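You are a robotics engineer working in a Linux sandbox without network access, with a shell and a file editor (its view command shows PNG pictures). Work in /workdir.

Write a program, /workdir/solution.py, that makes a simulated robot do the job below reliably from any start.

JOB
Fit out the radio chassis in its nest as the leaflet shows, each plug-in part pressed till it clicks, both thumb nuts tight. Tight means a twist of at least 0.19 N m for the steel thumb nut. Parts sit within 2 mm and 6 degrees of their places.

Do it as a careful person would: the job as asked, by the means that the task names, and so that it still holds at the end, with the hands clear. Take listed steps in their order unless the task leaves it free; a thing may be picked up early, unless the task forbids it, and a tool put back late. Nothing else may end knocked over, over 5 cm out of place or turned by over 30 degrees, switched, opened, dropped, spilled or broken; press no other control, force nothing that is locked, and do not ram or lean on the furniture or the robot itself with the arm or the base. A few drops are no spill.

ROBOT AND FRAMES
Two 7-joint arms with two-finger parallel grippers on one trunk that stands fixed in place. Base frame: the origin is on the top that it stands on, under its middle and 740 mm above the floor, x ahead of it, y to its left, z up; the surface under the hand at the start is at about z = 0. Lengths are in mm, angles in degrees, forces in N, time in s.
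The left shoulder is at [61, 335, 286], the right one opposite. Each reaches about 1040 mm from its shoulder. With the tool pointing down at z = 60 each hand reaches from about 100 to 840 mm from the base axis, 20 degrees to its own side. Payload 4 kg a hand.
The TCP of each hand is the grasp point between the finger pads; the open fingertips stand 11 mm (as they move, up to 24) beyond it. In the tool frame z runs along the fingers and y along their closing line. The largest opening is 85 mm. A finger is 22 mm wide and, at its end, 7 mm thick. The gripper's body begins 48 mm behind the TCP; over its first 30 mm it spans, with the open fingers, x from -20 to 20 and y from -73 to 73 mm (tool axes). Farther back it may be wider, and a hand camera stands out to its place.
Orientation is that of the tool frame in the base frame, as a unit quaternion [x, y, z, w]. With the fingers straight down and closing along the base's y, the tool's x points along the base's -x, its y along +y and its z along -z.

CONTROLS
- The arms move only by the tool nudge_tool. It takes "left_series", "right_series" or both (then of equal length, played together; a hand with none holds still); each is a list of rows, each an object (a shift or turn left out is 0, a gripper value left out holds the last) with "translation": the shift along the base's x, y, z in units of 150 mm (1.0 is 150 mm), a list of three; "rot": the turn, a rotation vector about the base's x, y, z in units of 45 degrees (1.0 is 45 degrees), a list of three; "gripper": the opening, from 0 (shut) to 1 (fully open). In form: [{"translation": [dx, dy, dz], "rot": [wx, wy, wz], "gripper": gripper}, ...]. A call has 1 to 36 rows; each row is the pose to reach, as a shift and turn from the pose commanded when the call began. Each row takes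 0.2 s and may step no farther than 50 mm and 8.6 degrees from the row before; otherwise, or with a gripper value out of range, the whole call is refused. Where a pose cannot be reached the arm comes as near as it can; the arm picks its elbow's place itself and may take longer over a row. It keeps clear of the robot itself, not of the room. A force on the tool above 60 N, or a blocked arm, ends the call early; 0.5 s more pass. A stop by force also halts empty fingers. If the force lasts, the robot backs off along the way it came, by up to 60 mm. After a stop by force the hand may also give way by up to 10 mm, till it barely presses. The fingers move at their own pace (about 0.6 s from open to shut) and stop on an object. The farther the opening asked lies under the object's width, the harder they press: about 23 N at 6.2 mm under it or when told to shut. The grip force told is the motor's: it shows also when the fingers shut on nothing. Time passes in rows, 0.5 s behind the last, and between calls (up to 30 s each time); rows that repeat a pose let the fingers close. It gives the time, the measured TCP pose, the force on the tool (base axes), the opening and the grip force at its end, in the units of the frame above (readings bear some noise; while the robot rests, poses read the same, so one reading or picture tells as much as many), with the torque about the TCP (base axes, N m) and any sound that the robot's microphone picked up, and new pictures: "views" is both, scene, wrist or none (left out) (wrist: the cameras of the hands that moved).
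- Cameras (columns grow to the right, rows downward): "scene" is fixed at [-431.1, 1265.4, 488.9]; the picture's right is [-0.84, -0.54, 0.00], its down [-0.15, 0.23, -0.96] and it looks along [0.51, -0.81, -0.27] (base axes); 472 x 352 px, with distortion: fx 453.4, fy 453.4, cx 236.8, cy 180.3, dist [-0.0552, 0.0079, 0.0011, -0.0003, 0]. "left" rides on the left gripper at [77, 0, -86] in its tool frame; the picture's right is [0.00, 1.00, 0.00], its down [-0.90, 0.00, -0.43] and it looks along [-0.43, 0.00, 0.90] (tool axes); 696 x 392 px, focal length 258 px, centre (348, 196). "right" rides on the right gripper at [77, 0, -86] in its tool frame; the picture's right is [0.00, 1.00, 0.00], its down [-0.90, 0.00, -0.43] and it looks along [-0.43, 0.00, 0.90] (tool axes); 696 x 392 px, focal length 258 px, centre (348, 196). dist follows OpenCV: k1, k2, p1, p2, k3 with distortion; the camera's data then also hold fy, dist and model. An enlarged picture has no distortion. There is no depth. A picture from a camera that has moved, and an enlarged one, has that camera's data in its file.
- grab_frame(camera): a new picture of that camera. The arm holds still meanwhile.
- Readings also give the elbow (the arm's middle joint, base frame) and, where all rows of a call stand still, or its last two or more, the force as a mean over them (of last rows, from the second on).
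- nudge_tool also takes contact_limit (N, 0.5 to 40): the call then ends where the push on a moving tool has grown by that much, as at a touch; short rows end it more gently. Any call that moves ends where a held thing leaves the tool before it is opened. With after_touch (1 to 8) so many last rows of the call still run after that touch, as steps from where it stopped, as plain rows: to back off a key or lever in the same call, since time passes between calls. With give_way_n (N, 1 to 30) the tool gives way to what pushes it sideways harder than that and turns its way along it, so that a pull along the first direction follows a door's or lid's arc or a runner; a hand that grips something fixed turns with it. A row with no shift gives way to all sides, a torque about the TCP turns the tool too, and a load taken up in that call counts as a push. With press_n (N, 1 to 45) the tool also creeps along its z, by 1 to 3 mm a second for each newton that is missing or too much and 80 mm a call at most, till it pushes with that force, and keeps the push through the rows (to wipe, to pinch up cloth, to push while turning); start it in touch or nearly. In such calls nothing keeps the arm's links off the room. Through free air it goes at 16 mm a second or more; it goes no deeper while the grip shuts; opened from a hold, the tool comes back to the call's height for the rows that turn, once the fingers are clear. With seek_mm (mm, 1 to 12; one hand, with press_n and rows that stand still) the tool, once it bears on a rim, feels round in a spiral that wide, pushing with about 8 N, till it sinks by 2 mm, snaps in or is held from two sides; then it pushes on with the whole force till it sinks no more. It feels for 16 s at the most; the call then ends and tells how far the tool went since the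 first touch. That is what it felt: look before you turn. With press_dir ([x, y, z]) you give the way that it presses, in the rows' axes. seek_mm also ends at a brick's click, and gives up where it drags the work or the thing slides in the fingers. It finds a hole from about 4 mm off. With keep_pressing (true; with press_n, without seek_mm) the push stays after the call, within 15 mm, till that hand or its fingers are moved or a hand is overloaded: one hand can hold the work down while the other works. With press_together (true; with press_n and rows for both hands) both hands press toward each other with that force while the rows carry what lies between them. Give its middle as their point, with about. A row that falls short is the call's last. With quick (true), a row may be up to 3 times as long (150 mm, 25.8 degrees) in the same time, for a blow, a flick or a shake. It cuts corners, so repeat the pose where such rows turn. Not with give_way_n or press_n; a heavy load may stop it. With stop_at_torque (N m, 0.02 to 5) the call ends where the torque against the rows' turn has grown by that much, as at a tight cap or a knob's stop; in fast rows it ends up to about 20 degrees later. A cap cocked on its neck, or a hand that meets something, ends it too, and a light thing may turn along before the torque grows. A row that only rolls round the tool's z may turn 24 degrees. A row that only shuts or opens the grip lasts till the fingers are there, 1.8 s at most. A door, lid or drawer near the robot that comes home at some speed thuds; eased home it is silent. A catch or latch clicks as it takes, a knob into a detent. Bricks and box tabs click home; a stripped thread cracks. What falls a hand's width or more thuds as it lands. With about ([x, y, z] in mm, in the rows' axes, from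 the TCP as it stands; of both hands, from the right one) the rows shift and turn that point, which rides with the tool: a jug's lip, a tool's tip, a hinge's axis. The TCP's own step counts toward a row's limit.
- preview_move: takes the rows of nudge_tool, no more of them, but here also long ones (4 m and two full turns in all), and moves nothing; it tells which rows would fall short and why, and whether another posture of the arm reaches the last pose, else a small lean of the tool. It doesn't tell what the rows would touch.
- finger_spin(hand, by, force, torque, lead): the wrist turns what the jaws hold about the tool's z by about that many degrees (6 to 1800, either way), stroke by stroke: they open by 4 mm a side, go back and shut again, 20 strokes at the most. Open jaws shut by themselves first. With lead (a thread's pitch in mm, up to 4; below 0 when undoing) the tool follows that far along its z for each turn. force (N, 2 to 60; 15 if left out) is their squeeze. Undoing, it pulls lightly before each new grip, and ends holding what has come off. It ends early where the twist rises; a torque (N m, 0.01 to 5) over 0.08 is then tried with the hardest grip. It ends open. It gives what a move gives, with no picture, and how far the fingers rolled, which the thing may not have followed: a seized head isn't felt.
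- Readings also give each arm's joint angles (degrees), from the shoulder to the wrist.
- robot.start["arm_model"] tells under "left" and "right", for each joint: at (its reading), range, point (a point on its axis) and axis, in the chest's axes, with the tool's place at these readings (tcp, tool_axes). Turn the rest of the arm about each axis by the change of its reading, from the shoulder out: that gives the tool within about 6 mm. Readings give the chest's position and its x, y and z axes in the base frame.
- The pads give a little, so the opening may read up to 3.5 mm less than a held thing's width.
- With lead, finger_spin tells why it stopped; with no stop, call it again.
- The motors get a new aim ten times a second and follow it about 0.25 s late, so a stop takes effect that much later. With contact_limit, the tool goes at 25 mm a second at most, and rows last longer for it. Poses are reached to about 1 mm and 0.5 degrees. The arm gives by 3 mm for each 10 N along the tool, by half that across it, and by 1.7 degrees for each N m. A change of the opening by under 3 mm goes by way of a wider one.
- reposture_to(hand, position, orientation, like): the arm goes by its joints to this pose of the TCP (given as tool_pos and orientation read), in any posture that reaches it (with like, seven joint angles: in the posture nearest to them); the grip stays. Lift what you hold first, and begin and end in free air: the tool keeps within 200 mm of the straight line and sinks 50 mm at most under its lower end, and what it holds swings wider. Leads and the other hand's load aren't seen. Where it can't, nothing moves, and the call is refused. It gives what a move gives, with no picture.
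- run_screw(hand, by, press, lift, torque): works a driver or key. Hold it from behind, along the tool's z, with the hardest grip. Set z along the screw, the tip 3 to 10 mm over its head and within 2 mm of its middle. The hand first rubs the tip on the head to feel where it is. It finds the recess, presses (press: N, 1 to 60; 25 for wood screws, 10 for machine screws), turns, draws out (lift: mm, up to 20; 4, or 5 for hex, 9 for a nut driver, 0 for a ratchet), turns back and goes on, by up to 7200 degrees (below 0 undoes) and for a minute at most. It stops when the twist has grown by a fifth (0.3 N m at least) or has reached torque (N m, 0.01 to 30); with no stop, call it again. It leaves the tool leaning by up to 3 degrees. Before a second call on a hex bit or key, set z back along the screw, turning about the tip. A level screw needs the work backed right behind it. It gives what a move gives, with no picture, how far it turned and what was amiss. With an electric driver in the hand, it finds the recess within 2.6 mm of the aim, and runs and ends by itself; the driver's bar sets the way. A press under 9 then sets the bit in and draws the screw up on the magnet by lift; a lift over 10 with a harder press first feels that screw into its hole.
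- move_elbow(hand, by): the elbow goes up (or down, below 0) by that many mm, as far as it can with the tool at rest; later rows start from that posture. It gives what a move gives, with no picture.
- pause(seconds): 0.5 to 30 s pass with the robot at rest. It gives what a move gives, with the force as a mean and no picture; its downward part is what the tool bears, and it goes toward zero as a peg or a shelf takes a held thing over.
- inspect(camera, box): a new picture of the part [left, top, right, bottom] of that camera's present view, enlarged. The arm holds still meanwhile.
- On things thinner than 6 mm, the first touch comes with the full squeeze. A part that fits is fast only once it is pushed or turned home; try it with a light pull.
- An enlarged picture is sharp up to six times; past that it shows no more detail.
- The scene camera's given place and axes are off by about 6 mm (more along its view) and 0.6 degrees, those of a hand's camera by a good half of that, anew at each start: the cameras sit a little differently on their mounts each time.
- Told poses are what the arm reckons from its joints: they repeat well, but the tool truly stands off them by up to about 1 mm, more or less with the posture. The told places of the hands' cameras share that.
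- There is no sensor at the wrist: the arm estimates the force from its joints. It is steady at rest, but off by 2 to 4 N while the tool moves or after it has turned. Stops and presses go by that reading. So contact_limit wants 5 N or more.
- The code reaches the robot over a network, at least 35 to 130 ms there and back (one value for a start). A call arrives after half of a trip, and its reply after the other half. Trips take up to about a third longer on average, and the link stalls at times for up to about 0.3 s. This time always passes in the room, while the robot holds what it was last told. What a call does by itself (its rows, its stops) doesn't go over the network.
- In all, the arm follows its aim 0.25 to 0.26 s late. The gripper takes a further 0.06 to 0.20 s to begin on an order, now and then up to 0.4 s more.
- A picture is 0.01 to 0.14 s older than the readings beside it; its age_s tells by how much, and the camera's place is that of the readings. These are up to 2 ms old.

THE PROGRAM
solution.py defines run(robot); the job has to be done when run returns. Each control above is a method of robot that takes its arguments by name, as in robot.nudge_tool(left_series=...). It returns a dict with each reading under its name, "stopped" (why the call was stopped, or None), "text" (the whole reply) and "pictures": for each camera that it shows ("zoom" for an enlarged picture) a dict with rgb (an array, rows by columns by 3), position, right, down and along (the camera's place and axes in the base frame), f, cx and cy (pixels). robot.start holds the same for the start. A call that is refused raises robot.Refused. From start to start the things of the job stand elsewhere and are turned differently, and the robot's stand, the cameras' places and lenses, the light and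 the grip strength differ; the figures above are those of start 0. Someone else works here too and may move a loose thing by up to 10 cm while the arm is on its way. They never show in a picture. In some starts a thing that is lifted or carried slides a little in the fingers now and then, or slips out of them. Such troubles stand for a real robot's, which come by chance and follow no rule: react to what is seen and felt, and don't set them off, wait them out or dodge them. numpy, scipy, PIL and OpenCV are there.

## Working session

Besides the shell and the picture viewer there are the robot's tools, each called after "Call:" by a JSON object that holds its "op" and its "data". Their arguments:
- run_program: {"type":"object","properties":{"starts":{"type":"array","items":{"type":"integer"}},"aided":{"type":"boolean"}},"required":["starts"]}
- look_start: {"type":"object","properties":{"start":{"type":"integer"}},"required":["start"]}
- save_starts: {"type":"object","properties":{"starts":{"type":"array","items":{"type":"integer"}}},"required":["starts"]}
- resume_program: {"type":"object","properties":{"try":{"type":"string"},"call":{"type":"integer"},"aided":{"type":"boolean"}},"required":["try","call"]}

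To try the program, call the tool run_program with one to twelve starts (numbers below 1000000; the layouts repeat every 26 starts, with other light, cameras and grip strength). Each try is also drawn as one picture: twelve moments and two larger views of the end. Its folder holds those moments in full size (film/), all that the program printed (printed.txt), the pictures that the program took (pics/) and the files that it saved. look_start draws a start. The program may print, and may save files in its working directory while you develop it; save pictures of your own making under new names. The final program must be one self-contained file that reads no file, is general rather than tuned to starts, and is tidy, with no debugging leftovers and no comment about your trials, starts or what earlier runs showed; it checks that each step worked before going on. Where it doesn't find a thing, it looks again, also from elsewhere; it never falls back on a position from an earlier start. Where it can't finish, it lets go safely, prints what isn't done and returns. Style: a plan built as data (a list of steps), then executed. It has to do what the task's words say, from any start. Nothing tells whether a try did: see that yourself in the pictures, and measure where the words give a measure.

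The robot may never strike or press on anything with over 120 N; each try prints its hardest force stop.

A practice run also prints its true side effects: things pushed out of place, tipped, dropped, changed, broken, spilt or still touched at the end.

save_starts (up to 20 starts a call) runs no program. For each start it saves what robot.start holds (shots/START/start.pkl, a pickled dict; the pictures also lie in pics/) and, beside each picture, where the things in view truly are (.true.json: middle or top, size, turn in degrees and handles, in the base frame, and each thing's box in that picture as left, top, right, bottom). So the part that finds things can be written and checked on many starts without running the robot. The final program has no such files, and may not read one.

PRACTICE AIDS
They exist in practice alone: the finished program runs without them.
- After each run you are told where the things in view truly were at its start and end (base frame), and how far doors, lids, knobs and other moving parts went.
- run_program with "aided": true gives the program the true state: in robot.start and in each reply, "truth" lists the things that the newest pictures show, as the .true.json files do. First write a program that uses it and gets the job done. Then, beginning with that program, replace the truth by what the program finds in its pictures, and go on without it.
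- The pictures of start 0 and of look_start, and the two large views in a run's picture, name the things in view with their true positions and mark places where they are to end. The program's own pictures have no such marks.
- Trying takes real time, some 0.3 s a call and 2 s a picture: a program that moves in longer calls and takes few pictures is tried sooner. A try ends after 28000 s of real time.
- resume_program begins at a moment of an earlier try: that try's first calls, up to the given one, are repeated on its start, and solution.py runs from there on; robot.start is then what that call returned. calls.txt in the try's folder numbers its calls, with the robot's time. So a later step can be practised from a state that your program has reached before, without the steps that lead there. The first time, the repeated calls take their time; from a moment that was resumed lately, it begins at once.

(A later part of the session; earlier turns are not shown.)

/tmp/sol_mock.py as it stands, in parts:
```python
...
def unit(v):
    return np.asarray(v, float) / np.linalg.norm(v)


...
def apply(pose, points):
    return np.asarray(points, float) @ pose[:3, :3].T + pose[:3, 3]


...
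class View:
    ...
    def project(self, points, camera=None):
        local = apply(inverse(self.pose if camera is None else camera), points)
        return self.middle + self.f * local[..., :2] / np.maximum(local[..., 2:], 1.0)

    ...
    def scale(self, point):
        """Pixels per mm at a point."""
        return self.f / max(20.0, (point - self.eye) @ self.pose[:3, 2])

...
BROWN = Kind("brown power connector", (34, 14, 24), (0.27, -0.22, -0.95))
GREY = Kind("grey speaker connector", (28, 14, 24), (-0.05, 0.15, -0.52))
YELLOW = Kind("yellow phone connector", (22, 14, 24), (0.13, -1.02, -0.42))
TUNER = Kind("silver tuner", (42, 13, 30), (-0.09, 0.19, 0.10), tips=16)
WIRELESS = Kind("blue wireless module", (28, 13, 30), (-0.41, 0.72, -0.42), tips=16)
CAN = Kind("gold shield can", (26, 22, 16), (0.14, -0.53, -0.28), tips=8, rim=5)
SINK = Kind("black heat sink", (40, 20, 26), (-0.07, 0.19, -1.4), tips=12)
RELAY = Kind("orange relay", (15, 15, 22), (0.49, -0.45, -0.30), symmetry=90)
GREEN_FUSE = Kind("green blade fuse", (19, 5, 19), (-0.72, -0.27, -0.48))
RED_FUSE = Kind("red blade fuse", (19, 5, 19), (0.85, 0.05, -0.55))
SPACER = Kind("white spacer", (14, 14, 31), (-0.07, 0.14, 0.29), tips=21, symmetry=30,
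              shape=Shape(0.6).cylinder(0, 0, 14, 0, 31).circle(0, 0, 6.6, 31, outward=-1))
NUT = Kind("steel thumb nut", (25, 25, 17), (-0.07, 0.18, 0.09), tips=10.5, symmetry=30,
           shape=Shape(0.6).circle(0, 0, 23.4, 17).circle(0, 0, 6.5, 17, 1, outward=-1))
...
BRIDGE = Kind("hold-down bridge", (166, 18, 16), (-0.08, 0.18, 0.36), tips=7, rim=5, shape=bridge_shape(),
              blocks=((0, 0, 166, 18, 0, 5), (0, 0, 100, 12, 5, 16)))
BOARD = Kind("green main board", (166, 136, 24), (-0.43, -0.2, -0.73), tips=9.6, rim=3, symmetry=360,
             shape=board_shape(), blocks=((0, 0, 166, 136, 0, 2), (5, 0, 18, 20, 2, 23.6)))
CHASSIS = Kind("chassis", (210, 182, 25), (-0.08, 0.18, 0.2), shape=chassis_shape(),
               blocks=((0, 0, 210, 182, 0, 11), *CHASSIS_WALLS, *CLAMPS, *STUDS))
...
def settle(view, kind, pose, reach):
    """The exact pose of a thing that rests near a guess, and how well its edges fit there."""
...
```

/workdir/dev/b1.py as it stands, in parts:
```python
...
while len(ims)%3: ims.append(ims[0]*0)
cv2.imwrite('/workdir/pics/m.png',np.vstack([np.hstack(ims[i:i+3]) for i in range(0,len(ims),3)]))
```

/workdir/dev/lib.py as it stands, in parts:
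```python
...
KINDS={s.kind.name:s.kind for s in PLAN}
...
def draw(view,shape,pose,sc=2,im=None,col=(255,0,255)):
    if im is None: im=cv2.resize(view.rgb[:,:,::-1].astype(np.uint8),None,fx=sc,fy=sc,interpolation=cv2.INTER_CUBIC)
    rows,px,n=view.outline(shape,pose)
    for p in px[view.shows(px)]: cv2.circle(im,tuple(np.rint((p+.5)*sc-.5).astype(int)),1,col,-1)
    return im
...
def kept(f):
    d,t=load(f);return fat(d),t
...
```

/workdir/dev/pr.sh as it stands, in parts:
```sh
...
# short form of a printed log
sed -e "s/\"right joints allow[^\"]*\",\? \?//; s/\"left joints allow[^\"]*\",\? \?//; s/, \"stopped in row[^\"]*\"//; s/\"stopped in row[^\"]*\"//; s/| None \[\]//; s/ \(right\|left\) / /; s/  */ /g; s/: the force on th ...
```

```bash
cd /workdir; L=runs/023_start4/log.txt; f(){ awk -v a=$1 -v b=$2 '{n=$2; gsub(/[#\]]/,"",n); if(n+0>=a&&n+0<=b) print}' $L | grep -v kept | sed 's/  */ /g; s/stopped in row/SR/; s/the force on the tool changed by as much as was asked.*//' | cut -c1-230; echo; }; f 101 107; f 171 175; f 196 202; f 239 242; f 270 275; f 317 322; f 373 379
```

```text
[203 #101] r nudge [ 0.65 0.28 -52.88] g=-1 lim=None -> [69.7, 108.2, 55.4] w 26.4 F [0.0, 4.6, -4.7] 
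[205 #102] r nudge [ 0. 0. -22.] g=-1 lim=7 -> [69.8, 108.0, 34.1] w 26.4 F [0.3, -1.1, 0.6] 
[207 #103] r nudge [0 0 0] g=0 lim=None -> [69.8, 108.1, 34.1] w 13.9 F [0.5, -1.3, 0.2] 
[208 #104] r nudge [ 0. 0. 95.] g=-1 lim=None -> [69.9, 108.5, 129.1] w 13.9 F [-0.2, -0.3, -1.4] 
[212 #105] r repos [ 52 15 0 128 0 37 37] -> [240.9, -94.5, 129.3] w 13.9 F [0.4, 0.8, -0.1] [ 50 15 -3 128 1 36 36] 
[214 #106] r nudge [ 0.57 -0.64 -38.29] g=-1 lim=None -> [241.7, -95.2, 90.7] w 13.9 F [0.3, -0.1, -0.5] 
[214 #107] in hand brown power connector [-0. -0.15 1.08 0. 0. -0.08] 0.5296321393061935
[214 #107] board [-0.19 -0.05 0.41] 0.918342825016791

[330 #171] l nudge [ 0. 0. -12.45] g=-1 lim=19 -> [242.4, -148.4, 56.9] w 13.9 F [-2.7, 4.4, 15.4] heard: snap
[330 #171] plug (0, 0) 19 -0.2 [-0.81 -0.39] ['snap']
[332 #172] l nudge [0 0 0] g=20 lim=None -> [242.4, -148.3, 56.9] w 20.1 F [-1.3, 0.5, -0.1] 
[334 #173] l nudge [ 0. 0. 73.14] g=-1 lim=None -> [241.7, -148.0, 121.1] w 20.1 F [-0.4, 0.0, -1.3] 
[334 #173] TROUBLE the hand did not reach its place: None
[336 #175] l nudge [ 0. 0. 14.53] g=-1 lim=None -> [241.7, -147.7, 135.5] w 20.1 F [-1.4, -0.3, -0.5] 

[375 #196] hover yellow phone connector 0.7576067516713386 0.8641975308641975 [ 0.6 -1.91 0. ] 0.15198229863641735
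[377 #197] r nudge [ -6.79 17.34 -50.15] g=-1 lim=None -> [75.2, 249.1, 58.6] w 26.0 F [0.3, 1.2, -2.3] 
[379 #198] r nudge [ 0. 0. -22.] g=-1 lim=7 -> [75.1, 248.1, 35.7] w 26.0 F [0.0, 0.5, 1.6] 
[381 #199] r nudge [0 0 0] g=0 lim=None -> [75.1, 248.2, 35.9] w 13.9 F [0.2, 0.7, 1.7] 
[382 #200] r nudge [ 0. 0. 95.] g=-1 lim=None -> [75.2, 248.5, 86.7] w 13.9 F [1.5, -0.3, -1.8] right hand out of reach, approached as far as the arm can: row 3 (row 3: the arm would meet the other arm; short by 21.0 mm and 0.0 de
[382 #200] TROUBLE the hand did not reach its place: None

[456 #239] l nudge [ 0. 0. -8.99] g=-1 lim=9 -> [144.9, -126.4, 53.8] w 21.9 F [1.9, 0.6, 1.8] SR 6 (left hand): 
[456 #239] plug (0, 0) 9 -0.0 [0.04 0.15] ['snap']
[458 #240] l nudge [0 0 0] g=28 lim=None -> [144.8, -126.3, 53.7] w 28.1 F [1.1, 0.8, 0.1] heard: pop
[459 #241] l nudge [ 0. 0. 73.02] g=-1 lim=None -> [145.2, -126.0, 127.1] w 28.1 F [0.6, 1.8, 0.0] 
[459 #242] seated gold shield can ['snap', 'pop']
[459 #242] STEP black heat sink into its socket right pitch 0 cost 10 final True [ 344.12 -448.24 0. ]
[459 #242] TROUBLE there is no free way for the arm

[510 #270] l nudge [ -1.01 0.44 -53.01] g=-1 lim=None -> [278.6, -345.5, 56.7] w 16.8 F [1.3, 0.8, 2.2] 
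[512 #271] l nudge [ 0. 0. -22.] g=-1 lim=7 -> [278.4, -345.1, 34.7] w 16.8 F [-0.6, 0.0, -1.0] 
[513 #272] l nudge [0 0 0] g=0 lim=None -> [278.4, -345.1, 34.6] w 5.3 F [-1.1, -0.2, 1.0] 
[515 #273] l nudge [ 0. 0. 95.] g=-1 lim=None -> [278.3, -345.8, 128.8] w 0.0 F [-1.5, 0.5, -0.6] 
[515 #273] TROUBLE the green blade fuse left the fingers
[517 #275] l nudge [0. 0. 6.67] g=-1 lim=None -> [278.1, -345.7, 127.9] w 0.0 F [-0.9, 1.2, -0.6] SR 1 (left hand): the held thing left the tool; the commanded pose is now the measured one
[517 #275] STEP red blade fuse into its socket left pitch 10 cost 11 final False [ 166.47 -332.03 0. ]

[599 #317] l nudge [ 0.69 0.13 -52.98] g=-1 lim=None -> [340.3, -87.7, 53.4] w 24.0 F [3.9, 0.3, 0.5] 
[601 #318] l nudge [ 0. 0. -22.] g=-1 lim=7 -> [340.6, -87.6, 31.4] w 24.0 F [-2.4, 0.1, -1.0] 
[603 #319] l nudge [0 0 0] g=0 lim=None -> [340.7, -87.7, 31.5] w 12.1 F [-2.7, 1.7, -0.4] 
[604 #320] l nudge [ 0. 0. 95.] g=-1 lim=None -> [340.6, -87.4, 126.8] w 0.0 F [-2.4, -0.1, -1.5] 
[604 #320] TROUBLE the hold-down bridge left the fingers
[606 #322] l nudge [0. 0. 8.79] g=-1 lim=None -> [340.4, -87.0, 126.5] w 0.0 F [-2.9, 1.0, 2.1] SR 1 (left hand): the held thing left the tool; the commanded pose is now the measured one
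[606 #322] STEP first thumb nut tight left pitch 0 cost 3 final True [ 218.33 -341.07 0. ]

[885 #373] hover steel thumb nut 0.9214006510246229 0.9753086419753086 [-1.07 0.58 0. ] 0.0
[886 #374] l nudge [ -1.04 0.61 -53.02] g=-1 lim=None -> [321.6, -262.3, 56.2] w 37.2 F [-2.6, 2.0, 2.5] 
[889 #375] l nudge [ 0. 0. -22.] g=-1 lim=7 -> [322.0, -262.2, 34.0] w 37.2 F [0.2, -1.2, 0.4] 
[890 #376] l nudge [0 0 0] g=0 lim=None -> [322.1, -262.2, 34.0] w 0.0 F [0.9, -0.2, 0.3] 
[892 #377] l nudge [0 0 0] g=37 lim=None -> [322.1, -262.2, 34.0] w 36.7 F [0.8, -1.1, 0.1] 
[892 #377] TROUBLE the fingers did not close on the steel thumb nut
[896 #379] l nudge [ 0. 0. 101.22] g=-1 lim=None -> [321.7, -262.0, 135.6] w 36.7 F [-0.6, -0.8, -0.4] 
```

```bash
cd /workdir/dev; cat > h1.py <<'EOF'
from lib import *
ims=[]
for n in sys.argv[2:]:
    f=glob.glob(f'/workdir/runs/{sys.argv[1]}*/{n}_*.pkl')[0];d,t=kept(f);v=d[0]
    if 'held' in f: im=draw(v,KINDS[d[1]].shape,d[2]@d[3],sc=1)
    elif 'hover' in f: im=draw(v,KINDS[d[1]].shape,d[3],sc=1)
    elif 'seated' in f: im=draw(v,KINDS[d[1]].shape,d[2],sc=1)
    else: im=v.rgb[:,:,::-1].astype(np.uint8).copy()
    cv2.putText(im,os.path.basename(f)[:-4],(5,20),0,.7,(0,0,255),2);ims.append(im)
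while len(ims)%3: ims.append(ims[0]*0)
cv2.imwrite('/workdir/pics/m.png',np.vstack([np.hstack(ims[i:i+3]) for i in range(0,len(ims),3)]))
EOF
grep -B1 kept ../runs/023_start4/log.txt | grep -v '^--' | paste - - | awk '{print $NF, $3,$4,$5}' | grep -v blob | tr '\n' ';'
```

```text
026_room scan [] [;027_hover hover green main;028_held in hand green;029_hover hover brown power;030_held in hand brown;031_held in hand brown;032_hover hover brown power;033_held in hand brown;034_seated r nudge [;035_hover hover grey speaker;036_held in hand grey;037_hover hover yellow phone;038_hover hover silver tuner;039_held in hand silver;040_seated l nudge [;041_hover hover gold shield;042_held in hand gold;043_seated l nudge [;044_hover hover orange relay;045_held in hand orange;046_seated l nudge [;047_hover hover green blade;048_hover hover red blade;049_held in hand red;050_hover hover white spacer;051_held in hand white;052_seated l nudge [;053_hover hover hold-down bridge;054_hover hover steel thumb;055_held in hand steel;056_nut spun 3.845099420216947 0.754095723428754;057_nut spun 1.1394564067465751 0.7656358376517203;058_nut spun 0.19921253290350904 0.8316770276413178;059_hover hover steel thumb;060_held in hand steel;061_hover hover steel thumb;062_hover hover steel thumb;
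```

```bash
cd /workdir/dev; python3 h1.py 023 030 031 033 042 043 061; cd ..; grep -A70 'TROUBLE the steel thumb nut is no' runs/023_start4/log.txt | grep -v 'kept\|nudge' | sed 's/  */ /g' | cut -c1-150 | head -30
```

```text
[899 #383] TROUBLE the steel thumb nut is no longer where it was
[907 #387] l repos [ 0 -7 0 96 0 91 -36] -> [320.0, 330.2, 400.4] w 36.7 F [0.7, -1.3, 1.2] [ 0 -8 0 96 0 91 -36] 
[909 #388] l repos [-15 -7 0 96 0 91 -36] -> [311.1, 398.3, 400.0] w 36.7 F [1.2, 1.3, 0.9] [-14 -7 2 96 0 91 -36] 
[912 #389] r repos [ 0 -7 0 107 0 80 -160] -> [318.8, -329.9, 339.5] w 30.8 F [0.6, -0.1, 0.5] [ -2 -7 -1 107 0 80 -159] 
[914 #392] identify [191.01 83.18 10. ] [('steel thumb nut', (0.08))]
[914 #393] identify [372.51 -85.87 10. ] [('steel thumb nut', (0.05))]
[914 #394] identify [48.14 -0.52 10. ] []
[914 #395] identify [ 266.53 -324.36 10. ] [('steel thumb nut', (0.14))]
[914 #395] scan ['steel thumb nut'] [ 246.6 -140.71] [ 506.03 -143. ]
[923 #396] r repos [ 135 -7 0 96 0 91 -159] -> [-125.4, -146.0, 400.1] w 30.8 F [2.0, 6.3, -5.3] [ 130 -7 -4 96 0 91 -158] 
[925 #397] r repos [ 135 6 0 120 0 54 -159] -> [-152.9, -118.2, 209.2] w 30.8 F [1.1, 5.3, -3.3] [ 132 6 -3 120 1 54 -160] 
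[929 #398] r repos [ 135 28 0 88 0 64 -100] -> [-280.4, 9.8, 209.5] w 30.8 F [0.8, 2.2, -5.4] [ 134 28 -2 88 1 64 -101] 
[933 #399] l repos [ 45 24 0 59 0 97 -80] -> [399.5, -10.2, 400.5] w 36.7 F [-0.7, 0.0, -1.0] [ 45 24 0 59 0 97 -80] 
[935 #400] l repos [ 80 46 0 30 0 104 -80] -> [165.7, -270.6, 340.2] w 36.7 F [-0.7, 1.8, 1.2] [ 80 46 -1 30 1 103 -80] 
[936 #403] identify [194.58 81.19 10. ] []
[936 #404] identify [ 190.78 -557.25 10. ] [('steel thumb nut', (0.15))]
[936 #405] identify [46.01 -2.28 10. ] []
[936 #406] identify [ 273.84 -363.54 10. ] [('steel thumb nut', (0.04))]
[936 #407] identify [ 264.77 -326.28 10. ] [('steel thumb nut', (0.1))]
[936 #407] scan ['steel thumb nut'] [ 246.62 -140.59] [ 506.03 -142.99]
[940 #408] l repos [ 60 46 0 30 0 104 -80] -> [365.4, -198.8, 340.5] w 36.7 F [-2.1, -0.9, 0.7] [ 60 47 2 30 -2 104 -79] 
[941 #411] identify [195.24 83.78 10. ] []
[941 #412] identify [369.48 -85.61 10. ] [('steel thumb nut', (0.09))]
[941 #413] identify [ 276.77 -362.68 10. ] []
[941 #414] identify [ 264.01 -325.16 10. ] [('steel thumb nut', (0.11))]
[941 #414] scan ['steel thumb nut'] [ 246.59 -140.6 ] [ 505.63 -142.76]
[948 #415] l repos [100 10 0 90 0 81 -80] -> [-6.0, -44.3, 340.0] w 36.7 F [1.5, -0.4, -0.3] [ 98 10 -3 90 1 80 -81] 
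[949 #418] identify [182.66 86.23 10. ] [('steel thumb nut', (0.1))]
[949 #419] identify [ 13.16 -306.63 10. ] []
[949 #419] scan ['steel thumb nut'] [ 246.56 -140.55] [ 505.64 -142.76]
```

View /workdir/pics/m.png

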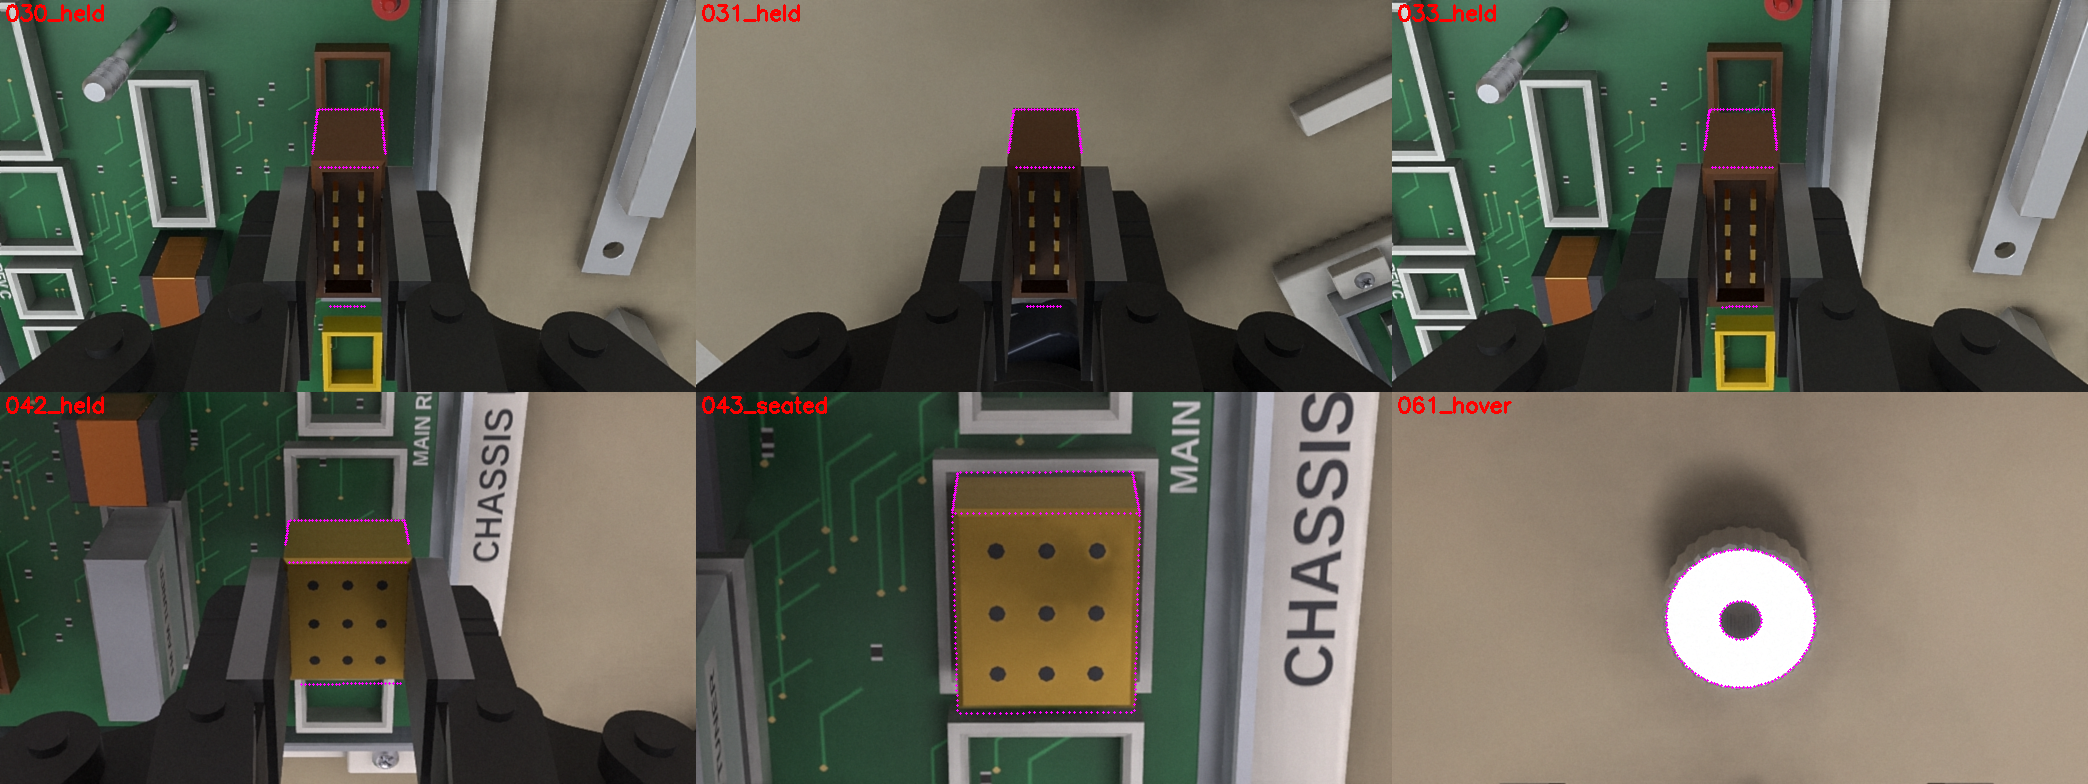

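View /workdir/runs/023_start4/film.png

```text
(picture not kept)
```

```bash
cd /workdir; grep -A1 'identify \[ *2[67][0-9].[0-9]* -3[26]\|identify \[ *37[0-9].[0-9]* -3[67]\|identify \[ *3[67][0-9].[0-9]* *-8' runs/023_start4/log.txt | grep -v '^--' | paste - - | awk '{print $NF,$4,$5,$6}' | head -24 | tr '\n' ';'; cd dev; python3 h1.py 023 $(grep -A1 'identify \[ *2[67][0-9].[0-9]* -3[26]\|identify \[ *37[0-9].[0-9]* -3[67]' ../runs/023_start4/log.txt | grep kept | awk '{print substr($NF,1,3)}' | tail -n +2 | head -9)
```

```text
064_blob [372.51 -85.87 10.;066_blob [ 266.53 -324.36;070_blob [ 273.84 -363.54;071_blob [ 264.77 -326.28;073_blob [369.48 -85.61 10.;074_blob [ 276.77 -362.68;075_blob [ 264.01 -325.16;079_blob [370.66 -88.85 10.;084_blob [ 265.26 -324.08;086_blob [ 263.14 -323.4;088_blob [374.27 -84.9 10.;092_blob [ 267.44 -321.43;096_blob [373.46 -82.66 10.;100_blob [ 277.3 -366.2;102_blob [368.8 -89.91 10.;104_blob [ 276.76 -364.74;105_blob [ 265.07 -322.99;107_blob [368.98 -87.74 10.;108_blob [ 262.99 -323.75;113_blob [368.04 -88.89 10.;114_blob [ 275.97 -366.1;115_blob [ 262.08 -325.38;119_blob [366.05 -89.93 10.;121_blob [ 262.67 -323.58;
```

View /workdir/pics/m.png

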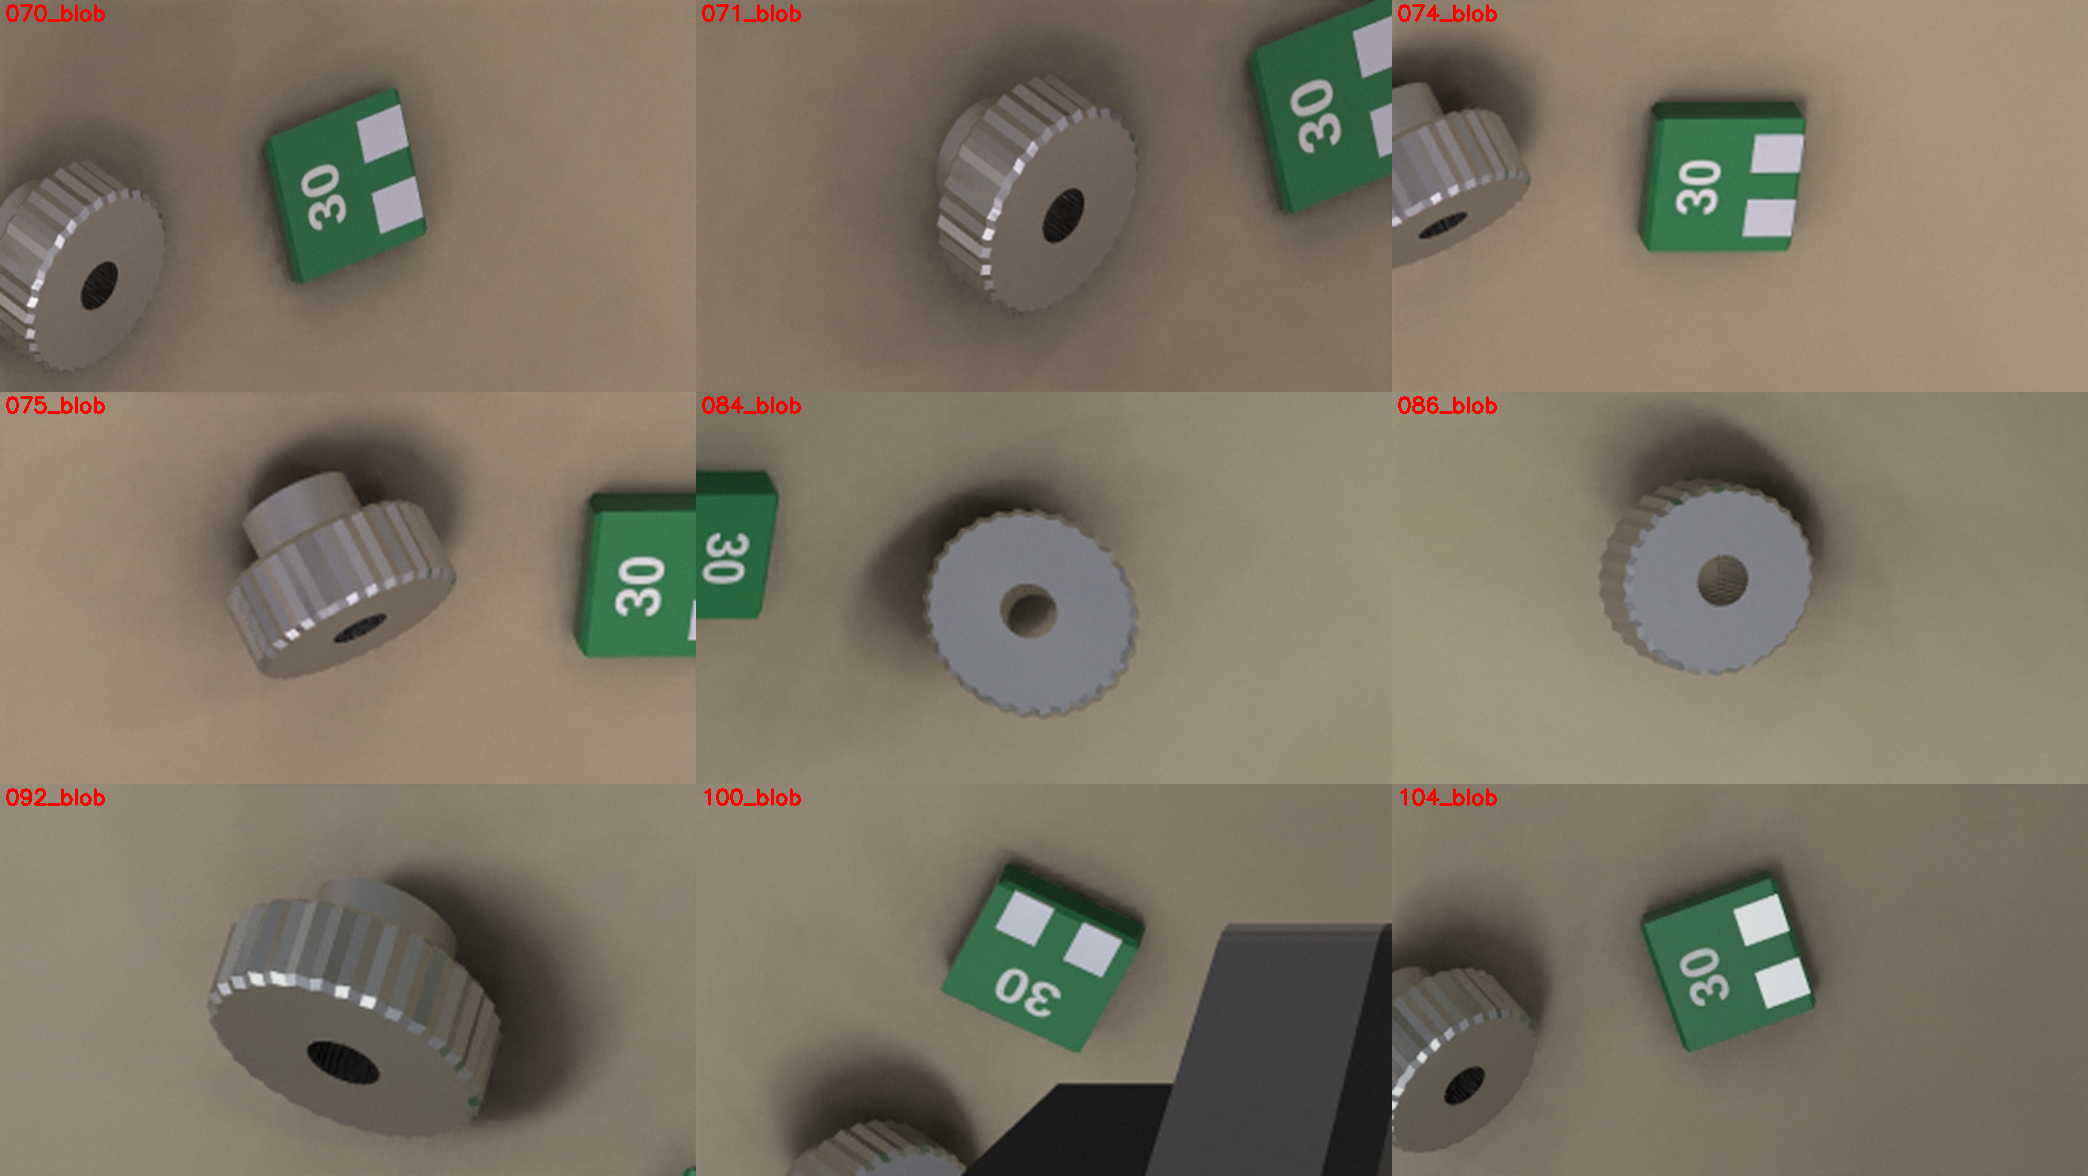

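```bash
cd /workdir/dev; cat > r1.py <<'EOF'
from lib import *
S=8;best={}
def faces(k):
    L,W,H=k.size
    return {'top':((-L/2,W/2,H),X,-Y,L,W),'y-':((-L/2,-W/2,H),X,-Z,L,H),'y+':((L/2,W/2,H),-X,-Z,L,H),'x+':((L/2,-W/2,H),Y,-Z,W,H),'x-':((-L/2,W/2,H),-Y,-Z,W,H)}
for f in glob.glob('/workdir/runs/02*/*.pkl'):
    if not any(w in f for w in('blob','hover')): continue
    d,t=kept(f);v=d[0]
    if 'blob' in f:
        s,p,name=max(d[2],key=lambda r:r[0])
        if s<.5: continue
    else: name,p=d[1],d[3]
    k=KINDS[name]
    if k in(BOARD,BRIDGE,NUT,SPACER,CHASSIS): continue
    if 'hover' in f and settle(v,k,p,1)[1]<.6: continue
    for n,(o,a,b,w,h) in faces(k).items():
        nrm=p[:3,:3]@np.cross(b,a);c=apply(p,np.array(o)+a*w/2+b*h/2);cos=nrm@unit(v.eye-c)
        if cos<.25: continue
        g=np.array(o)+(np.arange(int(w*S))[None,:,None]+.5)/S*a+(np.arange(int(h*S))[:,None,None]+.5)/S*b
        px=v.project(apply(p,g)).astype(np.float32)
        im=cv2.remap(v.rgb[:,:,::-1].astype(np.uint8),px,None,cv2.INTER_LINEAR)
        best.setdefault((name,n[0]),[]).append((cos*min(8,v.scale(c)),im))
rows=[]
for k in (BROWN,GREY,YELLOW,TUNER,WIRELESS,CAN,SINK,RELAY,GREEN_FUSE,RED_FUSE):
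    row=np.zeros((250,2080,3),np.uint8);x=0
    for n,c in(('t',1),('y',3),('x',3)):
        for q,im in sorted(best.get((k.name,n),[]),key=lambda e:-e[0])[:c]:
            im=np.clip(im*min(3,150/np.percentile(im,80)),0,255).astype(np.uint8)
            row[:im.shape[0],x:x+im.shape[1]]=im;x+=im.shape[1]+8
        x+=16
    rows.append(row[:int(max(k.size[1:])*S)+6])
cv2.imwrite('/workdir/pics/m.png',np.vstack(rows)[:,:1800])
EOF
python3 r1.py
```

```text
(no output)
```

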